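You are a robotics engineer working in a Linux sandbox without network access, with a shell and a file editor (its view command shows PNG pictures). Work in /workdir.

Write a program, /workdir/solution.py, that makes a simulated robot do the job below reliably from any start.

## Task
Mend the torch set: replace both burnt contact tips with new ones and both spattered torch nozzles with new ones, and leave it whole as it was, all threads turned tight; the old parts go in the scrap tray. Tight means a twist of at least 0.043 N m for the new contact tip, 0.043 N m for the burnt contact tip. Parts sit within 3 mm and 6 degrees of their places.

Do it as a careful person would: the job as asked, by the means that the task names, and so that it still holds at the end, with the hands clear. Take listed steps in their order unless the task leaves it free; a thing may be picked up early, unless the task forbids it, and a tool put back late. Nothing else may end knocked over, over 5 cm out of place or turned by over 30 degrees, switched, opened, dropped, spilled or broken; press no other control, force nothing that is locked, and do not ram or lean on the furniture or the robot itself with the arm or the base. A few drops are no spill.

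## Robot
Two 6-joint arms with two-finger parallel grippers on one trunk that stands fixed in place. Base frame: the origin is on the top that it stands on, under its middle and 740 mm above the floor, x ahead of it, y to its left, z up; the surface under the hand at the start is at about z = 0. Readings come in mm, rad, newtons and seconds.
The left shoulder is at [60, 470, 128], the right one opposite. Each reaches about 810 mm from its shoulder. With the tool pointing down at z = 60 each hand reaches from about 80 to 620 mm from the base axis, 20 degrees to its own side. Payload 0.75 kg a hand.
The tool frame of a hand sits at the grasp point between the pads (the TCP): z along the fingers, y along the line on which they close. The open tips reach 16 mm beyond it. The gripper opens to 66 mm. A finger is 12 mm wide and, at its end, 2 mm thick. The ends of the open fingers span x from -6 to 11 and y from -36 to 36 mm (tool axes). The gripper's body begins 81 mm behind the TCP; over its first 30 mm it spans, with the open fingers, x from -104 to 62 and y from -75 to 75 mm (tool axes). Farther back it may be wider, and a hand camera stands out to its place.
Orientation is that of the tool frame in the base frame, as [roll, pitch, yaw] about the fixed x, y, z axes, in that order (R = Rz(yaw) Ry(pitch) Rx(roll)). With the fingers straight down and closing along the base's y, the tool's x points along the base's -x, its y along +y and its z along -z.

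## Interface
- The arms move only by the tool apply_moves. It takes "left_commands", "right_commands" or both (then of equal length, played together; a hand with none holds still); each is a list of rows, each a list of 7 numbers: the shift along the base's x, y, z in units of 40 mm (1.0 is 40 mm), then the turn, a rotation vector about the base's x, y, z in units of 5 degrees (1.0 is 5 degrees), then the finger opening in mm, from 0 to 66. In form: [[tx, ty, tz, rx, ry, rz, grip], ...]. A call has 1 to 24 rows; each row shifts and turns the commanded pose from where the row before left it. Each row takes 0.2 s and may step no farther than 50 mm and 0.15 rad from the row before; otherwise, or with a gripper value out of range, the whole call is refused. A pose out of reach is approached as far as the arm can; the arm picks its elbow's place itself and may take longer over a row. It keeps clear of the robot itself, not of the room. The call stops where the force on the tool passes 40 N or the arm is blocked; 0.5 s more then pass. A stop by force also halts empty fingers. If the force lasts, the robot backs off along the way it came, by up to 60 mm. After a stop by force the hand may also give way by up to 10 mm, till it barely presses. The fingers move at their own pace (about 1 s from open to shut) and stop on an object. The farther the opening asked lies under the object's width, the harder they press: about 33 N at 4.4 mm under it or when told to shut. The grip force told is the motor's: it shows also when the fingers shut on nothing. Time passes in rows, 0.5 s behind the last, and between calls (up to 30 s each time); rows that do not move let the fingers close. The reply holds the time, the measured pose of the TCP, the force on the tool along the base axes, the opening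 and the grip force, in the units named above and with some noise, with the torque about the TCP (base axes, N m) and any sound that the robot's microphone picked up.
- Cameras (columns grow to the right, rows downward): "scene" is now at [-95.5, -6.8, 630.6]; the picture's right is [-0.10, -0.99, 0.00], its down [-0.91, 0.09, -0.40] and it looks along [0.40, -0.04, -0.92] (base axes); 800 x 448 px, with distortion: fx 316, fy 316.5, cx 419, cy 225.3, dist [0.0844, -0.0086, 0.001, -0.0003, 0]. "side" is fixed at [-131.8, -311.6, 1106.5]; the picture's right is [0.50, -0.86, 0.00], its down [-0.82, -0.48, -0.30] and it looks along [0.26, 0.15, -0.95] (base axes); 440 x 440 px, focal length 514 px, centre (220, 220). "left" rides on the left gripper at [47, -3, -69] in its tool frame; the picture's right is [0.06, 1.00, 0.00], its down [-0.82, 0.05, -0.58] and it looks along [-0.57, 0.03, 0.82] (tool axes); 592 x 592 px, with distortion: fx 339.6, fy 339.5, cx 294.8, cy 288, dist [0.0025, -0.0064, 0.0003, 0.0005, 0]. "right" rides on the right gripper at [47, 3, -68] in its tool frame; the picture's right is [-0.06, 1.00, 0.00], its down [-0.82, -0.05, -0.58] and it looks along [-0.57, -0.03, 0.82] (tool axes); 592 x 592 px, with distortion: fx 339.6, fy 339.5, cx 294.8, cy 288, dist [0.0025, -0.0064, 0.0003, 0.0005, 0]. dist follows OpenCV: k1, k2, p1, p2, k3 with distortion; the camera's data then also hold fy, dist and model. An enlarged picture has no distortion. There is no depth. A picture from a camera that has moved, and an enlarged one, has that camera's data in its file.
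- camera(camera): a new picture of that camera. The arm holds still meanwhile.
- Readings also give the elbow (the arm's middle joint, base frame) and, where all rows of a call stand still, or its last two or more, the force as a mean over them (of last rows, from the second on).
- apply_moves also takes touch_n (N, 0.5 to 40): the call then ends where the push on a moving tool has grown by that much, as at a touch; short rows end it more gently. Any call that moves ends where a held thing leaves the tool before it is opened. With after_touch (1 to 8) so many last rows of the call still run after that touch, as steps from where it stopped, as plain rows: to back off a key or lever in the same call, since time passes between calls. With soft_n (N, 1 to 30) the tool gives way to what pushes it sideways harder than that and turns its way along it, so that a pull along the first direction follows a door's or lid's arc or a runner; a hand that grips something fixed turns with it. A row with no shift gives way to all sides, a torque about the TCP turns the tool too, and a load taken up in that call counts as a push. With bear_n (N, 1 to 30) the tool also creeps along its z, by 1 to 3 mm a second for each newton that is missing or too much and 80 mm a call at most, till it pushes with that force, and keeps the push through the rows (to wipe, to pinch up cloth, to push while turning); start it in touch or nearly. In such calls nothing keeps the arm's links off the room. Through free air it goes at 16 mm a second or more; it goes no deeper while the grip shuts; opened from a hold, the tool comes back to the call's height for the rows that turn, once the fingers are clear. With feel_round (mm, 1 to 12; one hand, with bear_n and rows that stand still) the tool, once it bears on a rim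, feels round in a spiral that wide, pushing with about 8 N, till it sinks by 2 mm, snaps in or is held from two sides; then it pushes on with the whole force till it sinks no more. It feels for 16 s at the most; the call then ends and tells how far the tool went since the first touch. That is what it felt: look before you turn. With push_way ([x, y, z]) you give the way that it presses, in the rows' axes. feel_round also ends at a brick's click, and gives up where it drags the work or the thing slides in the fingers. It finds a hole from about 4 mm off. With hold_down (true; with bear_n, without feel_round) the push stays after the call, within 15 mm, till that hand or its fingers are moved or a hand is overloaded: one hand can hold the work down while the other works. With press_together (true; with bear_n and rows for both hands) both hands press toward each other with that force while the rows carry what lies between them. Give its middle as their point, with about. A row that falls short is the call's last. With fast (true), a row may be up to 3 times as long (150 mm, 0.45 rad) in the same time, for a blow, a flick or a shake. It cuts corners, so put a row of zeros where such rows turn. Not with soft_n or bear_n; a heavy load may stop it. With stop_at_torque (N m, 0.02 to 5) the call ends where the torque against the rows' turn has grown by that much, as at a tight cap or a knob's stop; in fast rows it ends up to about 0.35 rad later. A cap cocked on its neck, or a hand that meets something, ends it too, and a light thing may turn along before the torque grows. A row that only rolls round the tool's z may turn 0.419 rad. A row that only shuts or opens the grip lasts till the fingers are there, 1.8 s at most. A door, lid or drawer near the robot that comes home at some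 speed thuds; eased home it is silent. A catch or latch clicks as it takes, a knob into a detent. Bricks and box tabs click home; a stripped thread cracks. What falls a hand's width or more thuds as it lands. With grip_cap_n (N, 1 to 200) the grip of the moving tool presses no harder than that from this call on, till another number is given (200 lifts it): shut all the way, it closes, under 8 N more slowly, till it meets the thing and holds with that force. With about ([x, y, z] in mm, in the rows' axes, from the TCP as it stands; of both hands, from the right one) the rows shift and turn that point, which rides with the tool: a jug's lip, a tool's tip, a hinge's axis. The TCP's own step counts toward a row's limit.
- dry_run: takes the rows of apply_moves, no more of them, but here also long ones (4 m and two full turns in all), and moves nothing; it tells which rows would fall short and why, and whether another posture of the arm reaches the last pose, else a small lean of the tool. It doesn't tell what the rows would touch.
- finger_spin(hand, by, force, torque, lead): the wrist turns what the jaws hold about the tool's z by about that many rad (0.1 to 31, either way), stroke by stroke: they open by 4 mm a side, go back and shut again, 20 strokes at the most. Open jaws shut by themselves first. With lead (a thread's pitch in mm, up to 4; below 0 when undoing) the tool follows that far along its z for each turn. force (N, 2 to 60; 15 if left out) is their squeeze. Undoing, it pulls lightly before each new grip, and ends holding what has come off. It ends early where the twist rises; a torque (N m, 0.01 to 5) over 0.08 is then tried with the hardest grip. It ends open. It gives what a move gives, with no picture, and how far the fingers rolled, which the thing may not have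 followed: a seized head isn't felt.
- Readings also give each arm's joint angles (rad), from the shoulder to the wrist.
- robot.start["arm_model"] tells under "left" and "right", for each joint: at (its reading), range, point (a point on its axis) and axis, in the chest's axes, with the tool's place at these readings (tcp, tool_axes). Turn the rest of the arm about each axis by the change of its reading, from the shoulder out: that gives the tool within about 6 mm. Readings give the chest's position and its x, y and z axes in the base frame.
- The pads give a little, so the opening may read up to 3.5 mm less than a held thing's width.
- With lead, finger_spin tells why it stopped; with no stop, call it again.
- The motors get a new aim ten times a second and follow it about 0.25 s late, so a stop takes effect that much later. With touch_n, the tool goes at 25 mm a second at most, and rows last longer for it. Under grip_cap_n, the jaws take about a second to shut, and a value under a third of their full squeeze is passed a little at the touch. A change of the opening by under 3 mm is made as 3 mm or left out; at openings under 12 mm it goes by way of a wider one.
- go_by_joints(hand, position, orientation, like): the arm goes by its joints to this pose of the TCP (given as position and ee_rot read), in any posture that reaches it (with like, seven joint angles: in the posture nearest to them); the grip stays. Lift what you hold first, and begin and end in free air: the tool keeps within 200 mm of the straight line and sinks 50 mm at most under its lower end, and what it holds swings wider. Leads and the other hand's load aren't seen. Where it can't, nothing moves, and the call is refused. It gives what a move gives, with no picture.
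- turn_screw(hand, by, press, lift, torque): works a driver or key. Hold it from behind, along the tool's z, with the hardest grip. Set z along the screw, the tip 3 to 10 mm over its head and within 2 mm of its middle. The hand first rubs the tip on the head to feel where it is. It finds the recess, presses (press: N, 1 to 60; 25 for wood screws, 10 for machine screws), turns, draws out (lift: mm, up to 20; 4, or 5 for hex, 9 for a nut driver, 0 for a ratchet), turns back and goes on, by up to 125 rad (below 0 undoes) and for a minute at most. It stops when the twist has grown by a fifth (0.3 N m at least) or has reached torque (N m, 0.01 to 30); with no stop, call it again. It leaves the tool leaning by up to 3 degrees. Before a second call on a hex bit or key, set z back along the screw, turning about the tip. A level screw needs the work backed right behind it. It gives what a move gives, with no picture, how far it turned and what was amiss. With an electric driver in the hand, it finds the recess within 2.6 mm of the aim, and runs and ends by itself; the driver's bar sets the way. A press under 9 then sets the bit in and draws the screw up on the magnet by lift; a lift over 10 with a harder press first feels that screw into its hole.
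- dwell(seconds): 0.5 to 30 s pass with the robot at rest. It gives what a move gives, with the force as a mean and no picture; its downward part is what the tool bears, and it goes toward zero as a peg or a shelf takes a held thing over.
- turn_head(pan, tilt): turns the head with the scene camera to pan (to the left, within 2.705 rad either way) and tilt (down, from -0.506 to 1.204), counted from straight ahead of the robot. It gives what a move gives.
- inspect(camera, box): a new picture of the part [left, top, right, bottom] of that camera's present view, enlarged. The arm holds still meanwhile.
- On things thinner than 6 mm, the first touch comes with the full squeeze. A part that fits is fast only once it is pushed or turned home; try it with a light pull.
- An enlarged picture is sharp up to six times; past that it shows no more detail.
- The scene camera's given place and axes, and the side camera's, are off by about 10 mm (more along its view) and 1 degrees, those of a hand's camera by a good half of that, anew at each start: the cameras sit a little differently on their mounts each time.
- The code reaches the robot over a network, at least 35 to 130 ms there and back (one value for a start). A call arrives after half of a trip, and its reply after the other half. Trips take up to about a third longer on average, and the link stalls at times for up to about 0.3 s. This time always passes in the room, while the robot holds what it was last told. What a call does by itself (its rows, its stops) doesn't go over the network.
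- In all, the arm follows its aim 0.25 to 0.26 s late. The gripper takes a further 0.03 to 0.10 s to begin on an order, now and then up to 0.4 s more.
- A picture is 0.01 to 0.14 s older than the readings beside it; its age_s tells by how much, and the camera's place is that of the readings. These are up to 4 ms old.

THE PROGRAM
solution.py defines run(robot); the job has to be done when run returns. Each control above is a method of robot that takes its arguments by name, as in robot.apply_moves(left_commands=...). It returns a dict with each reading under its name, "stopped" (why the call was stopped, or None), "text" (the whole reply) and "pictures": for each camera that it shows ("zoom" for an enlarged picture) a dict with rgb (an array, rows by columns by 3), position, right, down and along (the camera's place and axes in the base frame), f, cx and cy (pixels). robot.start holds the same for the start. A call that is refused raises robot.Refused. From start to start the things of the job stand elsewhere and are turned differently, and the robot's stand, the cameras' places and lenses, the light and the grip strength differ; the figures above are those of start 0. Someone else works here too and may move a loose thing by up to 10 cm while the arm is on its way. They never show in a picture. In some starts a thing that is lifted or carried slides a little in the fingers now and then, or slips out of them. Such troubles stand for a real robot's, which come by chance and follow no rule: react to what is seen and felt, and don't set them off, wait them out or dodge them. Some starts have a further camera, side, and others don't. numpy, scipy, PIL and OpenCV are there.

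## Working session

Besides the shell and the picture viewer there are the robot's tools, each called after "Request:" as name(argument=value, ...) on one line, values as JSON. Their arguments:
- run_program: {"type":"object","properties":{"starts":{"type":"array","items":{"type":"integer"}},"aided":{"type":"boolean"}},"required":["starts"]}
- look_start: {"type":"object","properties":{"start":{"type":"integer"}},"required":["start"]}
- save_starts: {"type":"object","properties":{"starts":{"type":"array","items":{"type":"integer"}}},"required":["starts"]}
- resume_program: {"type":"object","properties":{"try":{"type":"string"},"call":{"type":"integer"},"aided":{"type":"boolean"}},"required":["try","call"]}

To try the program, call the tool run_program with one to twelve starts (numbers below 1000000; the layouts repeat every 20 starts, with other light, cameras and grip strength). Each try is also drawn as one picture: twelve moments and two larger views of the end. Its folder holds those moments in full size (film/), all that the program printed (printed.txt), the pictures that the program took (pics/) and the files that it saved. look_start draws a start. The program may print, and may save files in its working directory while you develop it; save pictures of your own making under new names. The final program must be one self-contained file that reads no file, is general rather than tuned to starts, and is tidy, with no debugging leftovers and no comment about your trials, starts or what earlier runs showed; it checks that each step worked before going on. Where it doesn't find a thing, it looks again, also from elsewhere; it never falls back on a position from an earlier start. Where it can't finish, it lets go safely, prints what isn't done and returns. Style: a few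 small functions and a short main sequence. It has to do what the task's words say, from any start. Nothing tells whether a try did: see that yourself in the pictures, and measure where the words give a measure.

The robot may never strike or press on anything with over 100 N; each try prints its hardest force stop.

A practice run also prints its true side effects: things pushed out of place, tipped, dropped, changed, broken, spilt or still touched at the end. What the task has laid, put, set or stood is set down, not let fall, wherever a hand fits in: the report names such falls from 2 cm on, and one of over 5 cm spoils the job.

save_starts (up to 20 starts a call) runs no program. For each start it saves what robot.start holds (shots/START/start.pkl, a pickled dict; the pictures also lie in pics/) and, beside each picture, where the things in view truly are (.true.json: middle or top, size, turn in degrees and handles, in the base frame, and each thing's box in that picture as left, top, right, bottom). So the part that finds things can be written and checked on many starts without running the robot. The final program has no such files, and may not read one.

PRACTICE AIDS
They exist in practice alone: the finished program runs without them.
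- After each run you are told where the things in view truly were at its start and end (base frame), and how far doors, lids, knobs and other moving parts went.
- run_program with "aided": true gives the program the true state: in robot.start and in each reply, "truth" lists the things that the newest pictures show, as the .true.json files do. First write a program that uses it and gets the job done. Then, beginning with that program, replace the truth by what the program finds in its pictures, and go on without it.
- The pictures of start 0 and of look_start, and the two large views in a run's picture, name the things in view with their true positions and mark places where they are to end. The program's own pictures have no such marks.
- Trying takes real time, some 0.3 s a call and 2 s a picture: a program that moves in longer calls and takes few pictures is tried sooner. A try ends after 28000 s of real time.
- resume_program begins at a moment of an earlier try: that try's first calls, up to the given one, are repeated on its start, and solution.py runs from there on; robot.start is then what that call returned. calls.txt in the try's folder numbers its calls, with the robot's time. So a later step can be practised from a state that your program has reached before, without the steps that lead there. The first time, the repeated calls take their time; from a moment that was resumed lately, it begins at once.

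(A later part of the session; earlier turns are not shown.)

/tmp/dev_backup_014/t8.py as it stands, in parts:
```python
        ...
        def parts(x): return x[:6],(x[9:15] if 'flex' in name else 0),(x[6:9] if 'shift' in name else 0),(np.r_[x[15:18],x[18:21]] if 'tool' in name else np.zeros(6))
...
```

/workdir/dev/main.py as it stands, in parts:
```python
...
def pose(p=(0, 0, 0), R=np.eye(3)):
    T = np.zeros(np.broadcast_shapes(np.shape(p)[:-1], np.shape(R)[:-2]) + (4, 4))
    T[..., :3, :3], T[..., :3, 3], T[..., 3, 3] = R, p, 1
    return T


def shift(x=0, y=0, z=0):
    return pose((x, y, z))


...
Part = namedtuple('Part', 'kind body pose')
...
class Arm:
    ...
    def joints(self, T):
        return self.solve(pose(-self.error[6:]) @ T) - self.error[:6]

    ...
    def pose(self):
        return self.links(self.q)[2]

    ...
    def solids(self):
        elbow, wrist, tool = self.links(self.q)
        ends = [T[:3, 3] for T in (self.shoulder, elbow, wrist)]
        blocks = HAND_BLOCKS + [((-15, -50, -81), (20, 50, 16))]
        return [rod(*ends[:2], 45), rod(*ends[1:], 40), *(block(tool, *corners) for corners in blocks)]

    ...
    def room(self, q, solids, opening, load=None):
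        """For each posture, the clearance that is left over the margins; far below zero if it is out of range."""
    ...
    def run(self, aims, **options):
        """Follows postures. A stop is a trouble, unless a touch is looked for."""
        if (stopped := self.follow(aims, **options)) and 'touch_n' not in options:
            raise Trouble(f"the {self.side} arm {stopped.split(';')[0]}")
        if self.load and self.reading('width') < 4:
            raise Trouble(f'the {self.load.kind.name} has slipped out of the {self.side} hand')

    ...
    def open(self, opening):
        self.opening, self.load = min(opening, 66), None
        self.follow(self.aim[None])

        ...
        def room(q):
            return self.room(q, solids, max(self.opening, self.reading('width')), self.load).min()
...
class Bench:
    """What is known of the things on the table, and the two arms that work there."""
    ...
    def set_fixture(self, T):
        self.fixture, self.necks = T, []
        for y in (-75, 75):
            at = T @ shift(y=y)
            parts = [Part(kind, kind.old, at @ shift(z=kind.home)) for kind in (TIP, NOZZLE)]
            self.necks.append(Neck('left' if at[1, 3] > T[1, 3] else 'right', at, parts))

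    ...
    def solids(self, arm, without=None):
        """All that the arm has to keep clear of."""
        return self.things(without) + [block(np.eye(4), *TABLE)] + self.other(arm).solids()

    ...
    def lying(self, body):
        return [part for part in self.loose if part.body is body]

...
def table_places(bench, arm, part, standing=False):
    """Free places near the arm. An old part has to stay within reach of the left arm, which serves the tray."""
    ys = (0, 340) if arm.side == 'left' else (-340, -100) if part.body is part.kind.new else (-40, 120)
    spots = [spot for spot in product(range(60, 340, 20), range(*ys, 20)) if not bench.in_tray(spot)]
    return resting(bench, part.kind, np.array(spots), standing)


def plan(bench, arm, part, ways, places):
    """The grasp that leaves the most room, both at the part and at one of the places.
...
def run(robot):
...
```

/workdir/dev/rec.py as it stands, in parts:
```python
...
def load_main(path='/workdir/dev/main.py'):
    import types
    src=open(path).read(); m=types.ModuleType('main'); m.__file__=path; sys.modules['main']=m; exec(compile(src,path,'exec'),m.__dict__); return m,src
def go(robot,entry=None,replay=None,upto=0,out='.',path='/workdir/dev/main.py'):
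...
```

View /workdir/dev/m.png

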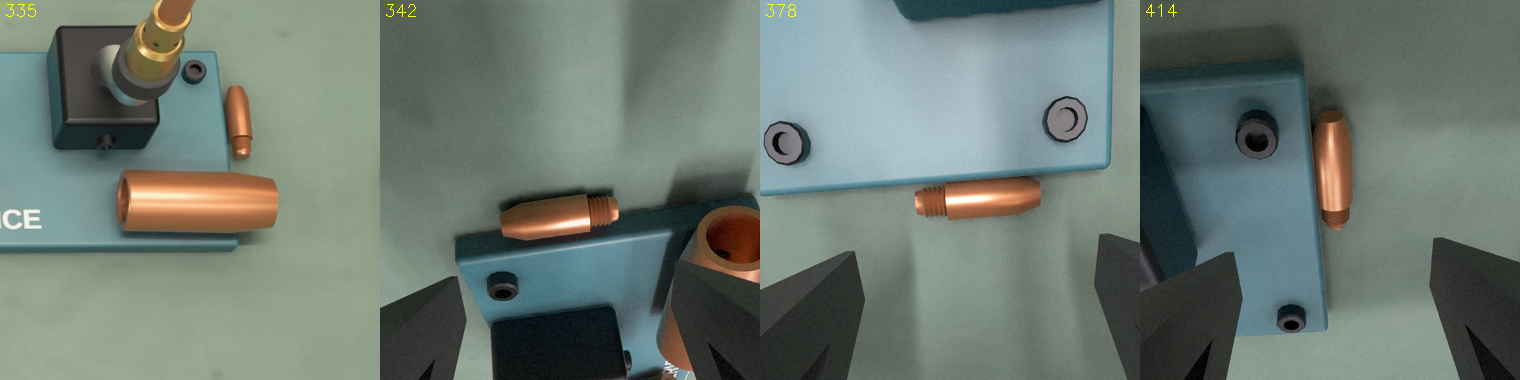

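```bash
cd /workdir/dev; cat > t68.py <<'E'
"""state at a call of a recorded try: which solids limit the best grasps"""
import rec,sys,numpy as np,pickle
def state(run,n0):
    got={}
    def entry(m,R):
        f=m.fetch
        def fetch(b,*a):
            if R.n>=n0: got.update(m=m,b=b,a=a); raise rec.Done
            return f(b,*a)
        m.fetch=fetch; m.run(R)
    folder='/workdir/runs/'+run
    rec.go(None,entry,folder,10**6,'/workdir/dev/tmp',folder+'/main_copy.py')
    return got['m'],got['b'],got['a']
def dump(run,n0):
    m,b,(arms,kind,body,places)=state(run,n0)
    K=lambda p:(p.kind.name,p.body is p.kind.new,p.pose)
    d=dict(eye=b.eye,top=b.top,fixture=b.fixture,tray=b.tray,holder=b.holder,leaflet=b.leaflet,loose=[K(p) for p in b.loose],scrap=[K(p) for p in b.scrap],
      necks=[[K(p) for p in n.parts] for n in b.necks],err={s:a.error for s,a in b.arms.items()},readings={k:v for k,v in b.rig.readings.items() if k!='pictures'},kind=kind.name,places=places)
    pickle.dump(d,open(f'/workdir/dev/tmp/state_{run}_{n0}.pkl','wb'))
def load(m,name):
    d=pickle.load(open(f'/workdir/dev/tmp/state_{name}.pkl','rb'))
    class X: start=d['readings']
    b=m.Bench(X); kinds={k.name:k for k in (m.TIP,m.NOZZLE)}
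    U=lambda n,new,T:m.Part(kinds[n],kinds[n].new if new else kinds[n].old,T)
    b.set_fixture(d['fixture'])
    for k in('eye','top','tray','holder','leaflet'): setattr(b,k,d[k])
    b.loose=[U(*p) for p in d['loose']]; b.scrap=[U(*p) for p in d['scrap']]
    for n,ps in zip(b.necks,d['necks']): n.parts[:]=[U(*p) for p in ps]
    for s,a in b.arms.items(): a.error=d['err'][s]; a.allowed=lambda g:True
    return b,kinds[d['kind']],d['places']
def explain(m,b,p):
    arm=p.arm; T=p.part.pose@p.grasp.tool; out=[]
    qs=arm.joints(np.stack([m.shift(z=z)@T for z in (4,30,60)]+[m.shift(z=4)@T@m.BACK_OFF]))
    for s in b.solids(arm,p.part):
        r=arm.room(qs,[s],p.grasp.opening)
        if r.min()<6: out.append((r.round(1).tolist(),s[0][:3,3].round().tolist(),np.round(s[1]).tolist(),s[2]))
    print(f'room {p.room:.1f}',arm.side,p.part.kind.name,'toolz',T[:3,2].round(2),'x',T[:3,0].round(2),'w',p.grasp.width,'cost',round(p.grasp.cost,1))
    for o in sorted(out,key=lambda o:min(o[0])): print('    ',o)
if __name__=='__main__':
    dump(sys.argv[1],int(sys.argv[2]))
E
python3 t68.py 038_start4034 360 >/dev/null & python3 t68.py 038_start77019 331 > /dev/null; wait; cat > t69.py <<'E'
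import rec,t68,sys,numpy as np
m,_=rec.load_main()
for name in sys.argv[1:]:
    b,kind,places=t68.load(m,name); print('==',name)
    for part in b.lying(kind.new):
        for arm in b.arms.values():
            for ways,pl in ((m.DIRECT,places),(m.RELAY,m.table_places(b,arm,part))):
                p=m.plan(b,arm,part,ways,pl)
                if p.arm: t68.explain(m,b,p)
E
python3 t69.py 038_start4034_360 038_start77019_331; grep -h "plan room" ../runs/0[2-3]*_start*{14,34,54,74,94}/log.txt | grep "\[ *[78][0-9]\.[0-9]* *[12]" | awk '{print $5,$6}' | tr '\n' ';' | cut -c1-900
```

```text
== 038_start4034_360
room 2.2 left contact tip toolz [ 0.1  0.2 -1. ] x [-0.9  0.5  0. ] w 10 cost 0.5
     ([2.8, 15.0, 29.1, 20.4], [2.0, -0.0, 5.0], [0.0, 0.0, 24.0], 50)
     ([3.5, 9.1, 16.0, 7.1], [-85.0, -0.0, 351.0], [0.0, 0.0, 302.0], 30)
     ([4.1, 30.1, 60.1, 48.4], [0.0, 0.0, -50.0], [2000.0, 2000.0, 50.0], 0)
room 2.2 left contact tip toolz [ 0.1  0.2 -1. ] x [-0.9  0.5  0. ] w 10 cost 0.5
     ([2.8, 15.0, 29.1, 20.4], [2.0, -0.0, 5.0], [0.0, 0.0, 24.0], 50)
     ([3.5, 9.1, 16.0, 7.1], [-85.0, -0.0, 351.0], [0.0, 0.0, 302.0], 30)
     ([4.1, 30.1, 60.1, 48.4], [0.0, 0.0, -50.0], [2000.0, 2000.0, 50.0], 0)
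room 2.1 right contact tip toolz [ 0.1  0.2 -1. ] x [-0.9  0.5  0. ] w 10 cost 0.5
     ([2.8, 15.0, 29.1, 20.4], [2.0, -0.0, 5.0], [0.0, 0.0, 24.0], 50)
     ([3.5, 9.1, 16.0, 7.1], [-85.0, -0.0, 351.0], [0.0, 0.0, 302.0], 30)
     ([4.1, 30.1, 60.1, 48.4], [0.0, 0.0, -50.0], [2000.0, 2000.0, 50.0], 0)
room 2.1 right contact tip toolz [ 0.1  0.2 -1. ] x [-0.9  0.5  0. ] w 10 cost 0.5
     ([2.8, 15.0, 29.1, 20.4], [2.0, -0.0, 5.0], [0.0, 0.0, 24.0], 50)
     ([3.5, 9.1, 16.0, 7.1], [-85.0, -0.0, 351.0], [0.0, 0.0, 302.0], 30)
     ([4.1, 30.1, 60.1, 48.4], [0.0, 0.0, -50.0], [2000.0, 2000.0, 50.0], 0)
== 038_start77019_331
room -3.1 right contact tip toolz [-0.   0.2 -1. ] x [-0.9  0.3  0.1] w 10 cost 1.0
     ([-2.0, 23.7, 53.6, 42.5], [153.0, -61.0, 6.0], [44.0, 129.0, 6.0], 0)
     ([2.5, 16.6, 25.1, 28.1], [148.0, -136.0, 99.0], [0.0, 0.0, 14.0], 11.5)
     ([4.7, 30.7, 60.7, 49.0], [0.0, 0.0, -50.0], [2000.0, 2000.0, 50.0], 0)
room 0.7 right contact tip toolz [-0.   0.5 -0.9] x [-0.1 -0.9 -0.5] w 32 cost 0.9
     ([2.4, 22.5, 50.2, 45.1], [153.0, -61.0, 6.0], [44.0, 129.0, 6.0], 0)
     ([3.5, 29.5, 59.5, 42.4], [0.0, 0.0, -50.0], [2000.0, 2000.0, 50.0], 0)
     ([3.9, 11.2, 32.4, 28.2], [123.0, -171.0, 23.0], [0.0, 0.0, 24.0], 12.5)
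-9.3 left;-6.7 left;-9.8 right;-9.1 left;-9.0 left;-7.6 left;-9.1 left;-9.1 left;-7.3 left;-9.0 left;-9.0 right;-9.2 left;-9.3 right;-8.4 left;-8.5 right;-10.0 left;-6.3 left;-9.0 right;4.2 right;-8.8 left;-10.0 right;-9.4 left;-9.4 right;-5.7 left;-8.4 right;-9.1 left;-8.6 right;-8.8 left;-10.0 right;-5.9 left;-9.3 right;grep: ../runs/0[2-3]*_start*74/log.txt: No such file or directory
```

```bash
cd /workdir/dev; wc -l p*.py main.py; cat p3_arms.py
```

```text
   193 p1_shapes.py
   241 p2_see.py
   288 p3_arms.py
   287 p4_bench.py
   414 p5_job.py
    13 plot.py
  1423 main.py
  2859 total
# ---------------------------------------------------------------- moving

UPPER_ARM, FOREARM, HAND, KINK = 305.85, 300, 199.7, 0.1959
LOWEST_JOINTS = np.array([-2.9, -1.7, 0.3, -2.85, 0.35, -2.85])
HIGHEST_JOINTS = np.array([2.9, 1.15, 3.0, 2.85, 2.15, 2.85])
ERROR_SIGMA = np.array([0.015, 0.006, 0.006, 0.035, 0.035, 0.035, 10, 10, 10])
TRAVEL_HEIGHT = 195
BACK_OFF = shift(z=-45)


def reach(q):
    """How far the wrist stands out from the shoulder."""
    return UPPER_ARM * np.sin(q[..., 1] + KINK) + FOREARM * np.sin(q[..., 1] + q[..., 2])


def in_range(q):
    return ((q >= LOWEST_JOINTS) & (q <= HIGHEST_JOINTS)).all(-1) & (reach(q) > 70)


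class Rig:
    """The robot with its latest readings and all that it has heard."""

    def __init__(self, robot):
        self.robot, self.readings, self.sounds = robot, dict(robot.start), []

    def call(self, name, **arguments):
        try:
            reply = getattr(self.robot, name)(**arguments)
        except self.robot.Refused as reason:
            raise Trouble(f'{name} was refused: {reason}')
        self.readings.update(reply)
        self.sounds += [line for line in reply['text'].splitlines() if line.startswith('heard')]
        return reply

    def picture(self, camera, eye=None, focus=None):
        """A whole picture, or an enlarged one that shows the points focus to the camera at eye."""
        if focus is None:
            return self.call('camera', camera=camera)['pictures'][camera]
        lens = self.robot.start['pictures'][camera]
        size, seen = np.array(lens['rgb'].shape[1::-1]), moved(inv(eye), focus)
        uv = seen[:, :2] / seen[:, 2:] * lens['f'] + (lens['cx'], lens['cy'])
        half = size / 2 * np.clip((np.ptp(uv, axis=0) / size).max(), 1 / 6, 1)
        middle = np.clip((uv.min(0) + uv.max(0)) / 2, half, size - half)
        box = [int(edge) for edge in (*(middle - half), *(middle + half))]
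        return self.call('inspect', camera=camera, box=box)['pictures']['zoom']


class Arm:
    """One arm. Its true pose follows from its readings, joint offsets and a shift (error), which are
    fitted to sightings of the fixture. aim is the commanded posture, load the part in its fingers."""

    def __init__(self, rig, side):
        self.rig, self.side, self.sign = rig, side, 1 if side == 'right' else -1
        self.shoulder = shift(60, -470 * self.sign, 128)
        self.error, self.sightings, self.extra_slack = np.zeros(9), [], np.zeros((2, 6))
        self.aim, self.opening, self.load, self.mount = self.q, 66, None, None

    def chain(self, q):
        """Poses of the elbow, the wrist and the tool for joint angles."""
        q = np.moveaxis(q, -1, 0)
        elbow = self.shoulder @ turn('z', q[0]) @ turn('y', q[1] + KINK) @ shift(z=UPPER_ARM)
        wrist = elbow @ turn('y', q[2] - KINK - np.pi / 2) @ shift(x=FOREARM)
        tool = wrist @ turn('x', q[3]) @ turn('y', q[4]) @ turn('x', q[5]) @ turned('y', 90) @ shift(z=HAND)
        return elbow, wrist, tool

    def solve(self, T):
        """Joint angles for tool poses; out of reach, they lie outside their range."""
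        x, y, z = np.moveaxis((inv(self.shoulder) @ T @ shift(z=-HAND))[..., :3, 3], -1, 0)
        span, rise = np.sqrt(x * x + y * y + z * z), np.arctan2(z, np.hypot(x, y))
        upper, fore = (np.arccos(np.clip((a * a + span * span - b * b) / (2 * a * span), -1, 1))
                       for a, b in ((UPPER_ARM, FOREARM), (FOREARM, UPPER_ARM)))
        yaw = np.arctan2(y, x)
        W = turn('y', rise - fore) @ turn('z', -yaw) @ T @ turned('y', -90)
        return np.stack([yaw, np.pi / 2 - rise - upper - KINK, upper + fore + KINK,
                         np.arctan2(W[..., 1, 0], -W[..., 2, 0]), np.arccos(np.clip(W[..., 0, 0], -1, 1)),
                         np.arctan2(W[..., 0, 1], W[..., 0, 2])], -1)

    def joints(self, T):
        return self.solve(pose(-self.error[6:]) @ T) - self.error[:6]

    def links(self, q):
        return [pose(self.error[6:]) @ T for T in self.chain(q + self.error[:6])]

    def reading(self, name):
        return self.rig.readings[f'{self.side}_{name}']

    @property
    def q(self):
        R = Rotation.from_euler('xyz', self.reading('ee_rot')).as_matrix()
        return self.solve(pose(self.reading('position'), R))

    @property
    def pose(self):
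        return self.links(self.q)[2]

    def learn(self, true_pose):
        """Refits the error to all sightings; the newest counts most."""
        self.sightings.append((self.q, true_pose))
        weights = [0.8] * (len(self.sightings) - 1) + [3]

        def misfit(x):
            self.error = x * ERROR_SIGMA
            return np.concatenate([x] + [untwist(inv(T) @ self.links(q)[2]) * (1, 1, 1, 150, 150, 150) * weight
                                         for (q, T), weight in zip(self.sightings, weights)])
        misfit(least_squares(misfit, self.error / ERROR_SIGMA).x)

    def solids(self):
        elbow, wrist, tool = self.links(self.q)
        ends = [T[:3, 3] for T in (self.shoulder, elbow, wrist)]
        blocks = HAND_BLOCKS + [((-15, -50, -81), (20, 50, 16))]
        return [rod(*ends[:2], 45), rod(*ends[1:], 40), *(block(tool, *corners) for corners in blocks)]

    def cover(self):
        """Convex clouds round the fingers, the hand and the links."""
        elbow, wrist, tool = self.links(self.q)
        grown = np.add(FINGER_SECTIONS, (0.5, -1.5, 1.5, -0.3, 1.5))
        hand = finger(self.reading('width'), *grown) + [cuboid(*corners) for corners in HAND_BLOCKS]
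        return [*(moved(tool, cloud) for cloud in hand), moved(wrist, cuboid((-FOREARM, -35, -35), (35, 35, 35), 70)),
                moved(elbow, cuboid((-40, -40, -UPPER_ARM), (40, 40, 40), 80))]

    def view(self, focus=None, cover=()):
        eye = self.pose @ self.mount
        return View(self.rig.picture(self.side, eye, focus), eye, self.cover()[:2] + list(cover))

    def room(self, q, solids, opening, load=None):
        """For each posture, the clearance that is left over the margins; far below zero if it is out of range."""
        _, wrist, tool = self.links(q)
        groups = [(moved(tool, np.vstack(finger(opening, *FINGER_SECTIONS))), 0), (moved(tool, HAND_POINTS), 6),
                  (moved(wrist, np.outer(np.linspace(-FOREARM, 0, 12), (1, 0, 0))), 45)]
        if load:
            groups.append((moved(tool, part_points(load)), 0))
        margins = np.concatenate([np.full(points.shape[-2], margin) for points, margin in groups])
        room = clearance(solids, np.concatenate([points for points, _ in groups], -2), margins)
        return np.where(in_range(q), room, -1000)

    def rate(self, goals, solids, opening, close=True):
        """For each goal, the room there up to what is enough, less a little for strained postures.
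        Goals close to things are rated with the ways in from above and along the fingers."""
        poses = [shift(z=z) @ goals for z in (4, 30, 60)] + [shift(z=4) @ goals @ BACK_OFF] if close else [goals]
        q, enough = self.joints(np.stack(poses, -3)), 4.5 if close else 25
        able = in_range(q).all(-1) & (np.ptp(q, axis=-2) < 1.2).all(-1)
        strain = (((2 * q - LOWEST_JOINTS - HIGHEST_JOINTS) / (HIGHEST_JOINTS - LOWEST_JOINTS)) ** 6).max((-1, -2))
        room = np.full(able.shape, -1000.)
        if able.any():
            room[able] = np.minimum(self.room(q[able], solids, opening).min(-1), enough) - strain[able]
        return room

    def rows(self, aims):
        """The argument that leads the arm through the postures aims."""
        T = self.chain(np.vstack([self.aim, aims]))[2]
        turns = Rotation.from_matrix(T[1:, :3, :3] @ inv(T[:-1, :3, :3])).as_rotvec(degrees=True)
        rows = np.c_[np.diff(T[:, :3, 3], axis=0) / 40, turns / 5, np.full(len(turns), self.opening)]
        return {f'{self.side}_commands': rows.tolist()}

    def allowed(self, goal):
        """Whether the robot, which keeps clear of itself, lets the tool come down to goal and rise again."""
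        if clearance(ROBOT_SOLIDS, goal[None, :3, 3]) > 100:
            return True
        low = shift(z=-10) @ goal
        way = self.joints(np.vstack([line(shift(z=10) @ goal @ BACK_OFF, low, 9), line(low, shift(z=60) @ goal, 7)]))
        aims = np.vstack([np.linspace(self.aim, way[0], 8)[1:-1], way])
        return 'fall short' not in self.rig.call('dry_run', **self.rows(aims))['text']

    def follow(self, aims, **options):
        """Sends postures as rows and returns why they were stopped, if they were."""
        for part in np.split(aims, range(24, len(aims), 24)):
            reply = self.rig.call('apply_moves', **self.rows(part), **options)
            self.aim, stopped, short = part[-1], reply['stopped'], 'out of reach' in reply['text']
            if short and apart(self.links(self.aim)[2], self.pose) > 30:
                stopped = 'fell short'
            if stopped or short or 'bear_n' in options:
                self.command(self.q + self.slack(self.q).mean(0))
            if stopped:
                return stopped

    def command(self, aim):
        """Sets the commanded posture outright. Rows are relative, and a stop leaves their origin unknown."""
        self.aim, T = aim, self.chain(aim)[2]
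        like = np.insert(aim * (self.sign, 1, 1, self.sign, 1, self.sign), 2, 0)
        self.rig.call('go_by_joints', hand=self.side, position=T[:3, 3].tolist(), like=like.tolist(),
                      orientation=Rotation.from_matrix(T[:3, :3]).as_euler('xyz').tolist())

    def run(self, aims, **options):
        """Follows postures. A stop is a trouble, unless a touch is looked for."""
        if (stopped := self.follow(aims, **options)) and 'touch_n' not in options:
            raise Trouble(f"the {self.side} arm {stopped.split(';')[0]}")
        if self.load and self.reading('width') < 4:
            raise Trouble(f'the {self.load.kind.name} has slipped out of the {self.side} hand')

    def slack(self, q):
        """How far friction and weight leave each joint off its aim while it moves down (row 0) or up (row 1)."""
        _, wrist, tool = self.chain(q)
        sag = np.cross(tool[:3, 2], (0, 0, 1)) @ (wrist @ turn('x', q[3]))[:3, :2] * (7, 4)
        middle = np.r_[0, 2 - 0.0575 * reach(q), -6.5, sag, 0]
        friction = np.r_[3.5, 6 + 0.0375 * reach(q), 7.5, 3.8, 3.3, 3.6]
        return (middle + np.outer((-1, 1), friction)) / 1000 + self.extra_slack

    def glide(self, goal, step=15, **options):
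        """Moves straight to goal, leading each joint by its slack, and rests in the middle of the slack."""
        here = self.pose
        path = self.joints(line(here, goal, int(max(apart(here, goal) / step, angle(here, goal) / 0.08)) + 1))
        path = path.clip(LOWEST_JOINTS - 0.03, HIGHEST_JOINTS + 0.03)
        ways = np.sign(np.diff(np.vstack([self.q, path]), axis=0)) * (abs(path - self.q).max(0) > 0.001)
        low, high = self.slack(path[-1])
        aims = path + (low + high) / 2 + ways * (high - low) / 2
        self.run(self.spaced(self.aim, *aims, aims[-1], aims[-1], path[-1] + (low + high) / 2), **options)
        return np.array([ways[-1] < 0, ways[-1] > 0])

    def settle(self, goal, tolerance, step=15):
        """Glides to goal in free air until it is there, and learns the slack on the way."""
        for _ in range(6):
            used = self.glide(goal, step)
            miss = np.clip(self.joints(goal) - self.q, -0.012, 0.012)
            self.extra_slack = np.clip(self.extra_slack + 0.35 * used * miss, -0.018, 0.018)
            if apart(self.pose, goal) < tolerance and angle(self.pose, goal) < 0.02 * tolerance:
                return

    def creep(self, goal):
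        """Glides slowly to goal, and ends early where the hand is held up."""
        for _ in range(4):
            start = self.pose
            self.glide(goal, 1.6, touch_n=10)
            if min(apart(self.pose, goal), apart(self.pose, start)) < 5:
                return

    def roll(self, radians, step=0.4, **options):
        """Turns the last joint alone."""
        count = int(abs(radians) / step) + 1
        return self.follow(self.aim + np.outer(np.arange(1, count + 1) / count, (0, 0, 0, 0, 0, radians)), **options)

    def open(self, opening):
        self.opening, self.load = min(opening, 66), None
        self.follow(self.aim[None])

    def shut(self, width, force=200):
        """Shuts the fingers on a thing that should be about width wide."""
        self.opening = 0
        self.follow(self.aim[None], grip_cap_n=force)
        if not self.holds(width):
            raise Trouble(f"the {self.side} hand shut to {self.reading('width')} mm instead of {width}")

    def holds(self, width):
        return width - 4 < self.reading('width') < width + 1.5

    def overhead(self, T, solids):
        """The pose over T at which all hangs above the fixture, or the highest free one on the way.
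        With a load, the way slants if it gets higher so."""
        points = np.vstack([HAND_POINTS, (0, 0, 16), *([part_points(self.load)] if self.load else [])])
        heights = np.linspace(0, max(0, TRAVEL_HEIGHT - moved(T, points)[:, 2].min()), 11)
        ways = np.vstack([(0, 0, 1), *(lathe((slant, 1))[::6] for slant in (0.3, 0.8) if self.load)])
        poses = pose(ways[:, None] * heights[:, None]) @ T
        q = self.joints(poses)
        room = self.room(q, solids, max(self.opening, self.reading('width')), self.load)
        free = (room[:, 1:] > min(room[0, 0], 3) - 1) & in_range(q[:, 1:]) & (abs(np.diff(q, axis=1)) < 0.5).all(-1)
        steps = np.cumprod(free, 1).sum(1)
        way = 0 if steps[0] == steps.max() else np.lexsort([room.clip(0, 20).sum(1), steps])[-1]
        return poses[way, steps[way]]

    def spaced(self, *postures):
        """Postures a row apart on the straight ways between the given ones."""
        legs = []
        for a, b in zip(postures, postures[1:]):
            T = self.chain(np.linspace(a, b, 21))[2]
            count = 20 * max(apart(T[1:], T[:-1]).max() / 40, angle(T[1:], T[:-1]).max() / 0.14)
            legs.append(np.linspace(a, b, int(count) + 2)[1:])
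        return np.vstack(legs)

    def route(self, goal, solids):
        """A free way in joint space to the posture goal: straight, or by way of another posture."""
        def room(q):
            return self.room(q, solids, max(self.opening, self.reading('width')), self.load).min()
        needed, rng = min(20, room(goal) - 1, max(room(self.q), -5) - 1), np.random.default_rng(0)
        for spread in np.linspace(0, 1, 150):
            via = np.clip((self.q + goal) / 2 + spread * rng.normal(size=6), LOWEST_JOINTS, HIGHEST_JOINTS)
            if room(via) >= needed and room(self.spaced(self.q, via, goal)[1:]) >= needed:
                return self.spaced(self.aim, via, goal)
        raise Trouble(f'the {self.side} arm finds no free way')

    def travel(self, goal, solids):
        """Goes up, across and down to goal."""
        up, over = self.overhead(self.pose, solids), self.overhead(goal, solids)
        if apart(up, self.pose) > 5:
            self.glide(up, 25)
        self.run(self.route(self.joints(over), solids))
        self.command(self.aim)
        self.glide(goal, 25)
```

```bash
cd /workdir/dev; cat p4_bench.py
```

```text
# ---------------------------------------------------------------- the bench

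Neck = namedtuple('Neck', 'side pose parts')


def ball(centre, radius):
    return cuboid(np.subtract(centre, radius), np.add(centre, radius), 2 * radius)


def neck_body(neck):
    shown = [placed(part.pose, [piece for piece in part.body if piece[0] is not STUB]) for part in neck.parts]
    return sum(shown, placed(neck.pose, NECK))


def steadied(view, neck):
    """The view, with its camera shifted so that the neck is just where the picture shows it."""
    at = pose(neck.pose[:3, 3], view.T[:3, :3])
    seen, share = fit([view], placed(inv(at), neck_body(neck)), at, (2.5, 2.5, 1, 0, 0, 0))
    if share > 0.4:
        view.T = at @ inv(seen) @ view.T
    return view


class Bench:
    """What is known of the things on the table, and the two arms that work there."""

    def __init__(self, robot):
        self.rig = Rig(robot)
        self.arms = {side: Arm(self.rig, side) for side in ('left', 'right')}
        self.eye = self.top = self.fixture = self.tray = self.holder = self.leaflet = None
        self.necks, self.loose, self.scrap, self.failed_grasps, self.retries = [], [], [], [], 0

    def other(self, arm):
        return self.arms['left' if arm.side == 'right' else 'right']

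    def neck(self, side):
        return next(neck for neck in self.necks if neck.side == side)

    def set_fixture(self, T):
        self.fixture, self.necks = T, []
        for y in (-75, 75):
            at = T @ shift(y=y)
            parts = [Part(kind, kind.old, at @ shift(z=kind.home)) for kind in (TIP, NOZZLE)]
            self.necks.append(Neck('left' if at[1, 3] > T[1, 3] else 'right', at, parts))

    def body(self):
        clamps = [(moved(neck.pose, cuboid(*CLAMP)), DARK) for neck in self.necks]
        return placed(self.fixture, [(cuboid(*PLATE), TEAL)]) + clamps + sum(map(neck_body, self.necks), [])

    def supports(self):
        """The flat things that a part may lie on, as (pose, corners)."""
        things = [(np.eye(4), TABLE), (self.fixture, PLATE), (self.holder, HOLDER), (self.tray, TRAY_FLOOR)]
        return [(T, corners) for T, corners in things if T is not None]

    def support_height(self, point):
        return max(high[2] for T, (low, high) in self.supports()
                   if distance(block(T, low, high), np.r_[point[:2], 0]) < 1)

    def things(self, without=None):
        """Solids round all that stands on the table, and the wall behind it."""
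        base = pose(np.mean([arm.error[6:] for arm in self.arms.values()], 0))
        solids = [(base @ T, half, radius) for T, half, radius in ROBOT_SOLIDS]
        solids += [block(T, *corners) for T, corners in self.supports()[1:] if T is not self.tray]
        solids += [part_solid(part) for part in self.loose + sum((neck.parts for neck in self.necks), [])
                   if part is not without]
        for neck in self.necks:
            solids += [block(neck.pose, *CLAMP), *rods(neck.pose, NECK_RODS)]
        if self.top is not None:
            solids.append(block(shift(x=self.top[1, 0]), *WALL))
        if self.tray is not None:
            solids += [block(self.tray @ turned('z', 90 * k), (91, -95, 0), TRAY[1]) for k in range(4)]
            solids += [part_solid(part._replace(pose=self.tray @ part.pose)) for part in self.scrap]
        if self.holder is not None:
            solids += rods(self.holder, HOLDER_PEGS)
        if self.leaflet is not None:
            foot, width = self.leaflet
            solids.append(block(foot @ turned('y', 19), (-5, -width - 10, 0), (200, width + 10, 290)))
        return solids

    def solids(self, arm, without=None):
        """All that the arm has to keep clear of."""
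        return self.things(without) + [block(np.eye(4), *TABLE)] + self.other(arm).solids()

    def travel(self, arm, goal):
        arm.travel(goal, self.solids(arm))

    def park(self, *arms):
        for arm in arms or self.arms.values():
            goal = shift(260, -470 * arm.sign, 335) @ aimed(180, 90)
            if apart(arm.pose, goal) > 60:
                self.travel(arm, goal)

    def best(self, arm, goals):
        """The one of the tool poses goals with the most room."""
        room = arm.rate(np.array(goals), self.solids(arm), 66, False)
        if room.max() < -4:
            raise Trouble(f'the {arm.side} arm has no room there')
        return goals[room.argmax()]

    def scene(self, focus=None, cover=()):
        cover = [cloud for arm in self.arms.values() for cloud in arm.cover()] + list(cover)
        return View(self.rig.picture('scene', self.eye, focus), self.eye, cover)

    def locate(self):
        """Finds the fixture, and corrects the head camera's pose so that the fixture stands level on the table."""
        self.park()
        for pan in (0, -0.5, 0.5):
            self.rig.call('turn_head', pan=pan, tilt=1.2)
            picture = self.rig.picture('scene')
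            self.eye = stated_pose(picture)
            whole = View(picture, self.eye)
            plates = islice(patches(whole, find_top(whole), TEAL, (258, 88), 11, 0.25), 4)
            for plate, offset in product(plates, (0, -40, 40, -80, 80)):
                self.set_fixture(np.eye(4))
                guess = plate @ shift(x=offset, z=-11) @ turned('z', 90)
                view = self.scene(moved(guess, cuboid((-60, -145, 0), (60, 145, 170))))
                T, share = clearest(fit([view], self.body(), guess @ turned('z', degrees), (8, 8, 15, 1, 1, 5))
                                    for degrees in (0, 180))
                if share > 0.6:
                    centre = pose(self.eye[:3, 3])
                    level = centre @ twist([0, 0, 0, *np.cross(T[:3, 2], (0, 0, 1))]) @ inv(centre)
                    level = shift(z=-(level @ T)[2, 3]) @ level
                    self.eye = level @ self.eye
                    return self.set_fixture(level @ T)
        self.fixture, self.necks = None, []
        raise Trouble('the torch fixture is not in sight')

    def sight(self, arm):
        """Corrects the arm's pose by a picture of the fixture from its hand."""
        T, rough = arm.pose, len(arm.sightings) < 3
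        view = arm.view(cover=self.other(arm).cover())
        seen, share = fit([view], placed(inv(T), self.body()), T, np.repeat((9, 3) if rough else (3, 1), 3))
        if share < (0.5 if rough else 0.3):
            raise Trouble(f'the {arm.side} hand does not see the fixture')
        arm.learn(T @ inv(seen) @ T)

    def calibrate(self, arm):
        """Finds where the hand camera sits from the fingers in its picture, then the arm's error."""
        own, far = self.neck(arm.side), self.neck(self.other(arm).side)
        arm.sightings = []
        arm.open(66)
        for neck, height, azimuth, pitch in ((own, 250, -150, 90), (own, 290, 115, 22), (far, 275, 85, 50)):
            at = pose(neck.pose[:3, 3] + (0, 0, height)) @ turned('z', 4 * (-1) ** self.retries * self.retries)
            self.travel(arm, self.best(arm, [at @ aimed(azimuth * arm.sign + d, pitch) for d in (0, -15, 15)]))
            if arm.mount is None:
                picture = self.rig.picture(arm.side)
                view = View(picture, inv(arm.pose) @ stated_pose(picture))
                fingers = [(cloud, DARK) for cloud in finger(arm.reading('width'), FINGER_END, FINGER_MIDDLE)]
                roots = [(cloud, OTHER) for cloud in finger(arm.reading('width'), FINGER_MIDDLE, FINGER_ROOT)]
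                T, share = fit([view], fingers + roots, np.eye(4), (7, 7, 7, 0.6, 0.6, 0.6))
                if share < 0.4:
                    raise Trouble(f'the {arm.side} hand does not see its fingers')
                arm.mount = inv(T) @ view.T
            self.sight(arm)
        self.park(arm)

    def viewpoint(self, arm, target, elevations, span, azimuth):
        """A tool pose whose camera looks at target from span away, unhindered and as near to azimuth as may be."""
        solids, turns = self.solids(arm), np.arange(-180, 180, 20)
        goals, scores = [], []
        for offset, elevation in product(turns, elevations):
            ray = target - np.outer(np.linspace(45, span, 25), aimed(azimuth + offset, elevation)[:3, 2])
            goals.append(pose(ray[-1]) @ aimed(azimuth + offset, elevation - 15) @ pose(-arm.mount[:3, 3]))
            scores.append(min(clearance(solids, ray), 20) - abs(offset) / 20)
        room = arm.rate(np.array(goals), solids, 66, False)
        if room.max() < 5:
            raise Trouble(f'the {arm.side} hand finds no place to look from')
        return goals[np.argmax(np.where(room >= 5, room + scores, -1000))]

    def find_box(self, view, tint, corners, last):
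        """The level pose of a box, turned as near as its symmetry allows to the pose last; or None."""
        size = np.subtract(corners[1], corners[0])
        for guess in islice(patches(view, self.top, tint, size[:2], 0.7 * size[2], 0.3), 2):
            T, share = fit([view], [(cuboid(*corners), tint)], guess @ shift(z=-guess[2, 3]), (8, 8, 0, 0, 0, 6))
            if share > 0.4:
                return min((T @ turned('z', a) for a in range(0, 360, 90 if size[0] == size[1] else 180)),
                           key=lambda option: angle(option, last))

    def hiding(self):
        """Clouds round the things that hide parts or could be taken for them."""
        clouds = [cloud for cloud, _ in self.body()[1:]]
        for neck in self.necks:
            clouds += [moved(neck.pose, lathe((13, 40), (13, 100))), *(part_points(part, 5) for part in neck.parts)]
        if self.tray is not None:
            clouds += [moved(self.tray, part_points(part)) for part in self.scrap]
        if self.leaflet is not None:
            foot, width = self.leaflet
            clouds.append(moved(foot @ turned('y', 19), cuboid((0, -width, 15), (1, width, 290), 300)))
        return clouds

    def in_tray(self, point):
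        return self.tray is not None and distance(block(self.tray, *TRAY), np.r_[point[:2], 15]) < 0

    def find_parts(self, look, wanted, in_tray=False):
        """Adds to the loose parts those of wanted, a list of (kind, body, count), that look(focus, cover) shows.
        Old parts are sought either in the tray or outside it."""
        view = look(None, self.hiding())
        for kind, body, count in wanted:
            view.cover += [part_points(part) for part in self.loose]
            spots = patches(view, self.top, body[-1][1], (kind.length, 2 * kind.radius), kind.radius + 3, 0.2)
            for spot in islice(spots, 7):
                known = any(distance(part_solid(part), spot[:3, 3]) < 0 for part in self.loose)
                if len(self.lying(body)) < count and not known:
                    if body is kind.new or self.in_tray(spot[:3, 3]) == in_tray:
                        self.loose += self.part_at(look(ball(spot[:3, 3], 45), self.hiding()), spot, kind, body)

    def part_at(self, view, spot, kind, body):
        """A list of the part that the view shows lying or standing at a spot, if it shows one."""
        ground, ray = self.support_height(spot[:3, 3]), spot[:3, 3] - view.T[:3, 3]
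        lying, standing = (pose(spot[:3, 3] + ray * (ground + height - spot[2, 3]) / ray[2], spot[:3, :3])
                           for height in (kind.radius, kind.length / 2))
        T, share = fit_loose(view, Part(kind, body, along(lying @ turned('y', 90))))
        for guess in standing, *(along(lying @ shift(x=x * kind.length) @ turned('y', 90)) for x in (-0.25, 0.25)):
            if share < 0.85:
                T, share = clearest([(T, share), fit_loose(view, Part(kind, body, guess))])
        return [self.rested(Part(kind, body, T), view.T)] if share > 0.65 else []

    def rested(self, part, eye):
        """The part, moved along the line of sight until it lies on what is under it."""
        ray = part.pose[:3, 3] - eye[:3, 3]
        slides = pose(np.outer(np.linspace(-20, 20, 81), ray / norm(ray)))
        gaps = clearance([block(T, *corners) for T, corners in self.supports()], moved(slides, part_points(part)))
        return part._replace(pose=slides[np.argmax(gaps < -0.5)] @ part.pose)

    def lying(self, body):
        return [part for part in self.loose if part.body is body]

    def survey(self):
        """Looks over the table from the head, with the arms out of the way."""
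        self.park()
        view = self.scene()
        self.top = find_top(view)
        self.tray = self.find_box(view, YELLOW, TRAY, np.eye(4) if self.tray is None else self.tray)
        self.holder = self.find_box(view, WHITE, HOLDER, turned('z', 90))
        self.leaflet, self.loose = find_leaflet(view), []
        fitted = [part.body for neck in self.necks for part in neck.parts]
        wanted = [(kind, kind.new, 2 - sum(body is kind.new for body in fitted)) for kind in (NOZZLE, TIP)]
        self.find_parts(self.scene, wanted)

    def search(self, kind, body):
        """The loose parts with this body; if the head shows none, the hands look over the table."""
        x, y = self.fixture[:2, 3]
        if not self.lying(body):
            self.park()
            self.find_parts(self.scene, [(kind, body, 1)])
        for side, *target in (('right', x + 90, y - 40), ('left', x + 60, y + 60), ('right', 40, -150),
                              ('right', 380, -380), ('left', 40, 150), ('left', 380, 380)):
            if not self.lying(body):
                arm = self.arms[side]
                self.travel(arm, self.viewpoint(arm, np.r_[target, 0], (60, 80, 100), 330, 90 * arm.sign))
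                self.find_parts(arm.view, [(kind, body, 1)])
                self.park(arm)
        return self.lying(body)

    def stow(self, part):
        """Notes a part as scrap that rides with the tray."""
        self.loose = [other for other in self.loose if other is not part]
        self.scrap.append(part._replace(pose=inv(self.tray) @ part.pose))

    def look_in_tray(self, kind):
        """Looks whether an old part that slipped has fallen into the tray."""
        self.find_parts(self.scene, [(kind, kind.old, 1)], in_tray=True)
        if not self.lying(kind.old):
            return print(f'Not done: an old {kind.name} has slipped and is not to be found.')
        self.stow(self.lying(kind.old)[0])

    def face(self, neck):
        """Corrects the head camera's pose by a close look at the neck."""
        self.eye = steadied(self.scene(ball(neck.pose[:3, 3] + (0, 0, 125), 40)), neck).T

    def check(self, neck, kind, body):
        """Looks from the head whether such a part is the uppermost on the neck, and notes how high it stands."""
        neck.parts[:] = [part for part in neck.parts if part.kind is not kind]
        self.park()
        view = self.scene(ball(neck.pose[:3, 3] + (0, 0, kind.home), 55))
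        T, share = clearest(fit([view], body[-1:], neck.pose @ shift(z=height), (0.3, 1.5, 3, 2, 1, 0))
                            for height in (kind.home, kind.loose))
        there = share + coverage(view, body[-1:], T) > 1.1
        if there:
            neck.parts.append(Part(kind, body, neck.pose @ shift(z=T[2, 3])))
        return there

    def carries(self, neck, kind, body):
        """Whether such a part is on the neck. After a trouble, only a look can tell."""
        return self.check(neck, kind, body) if self.retries else any(part.body is body for part in neck.parts)
```

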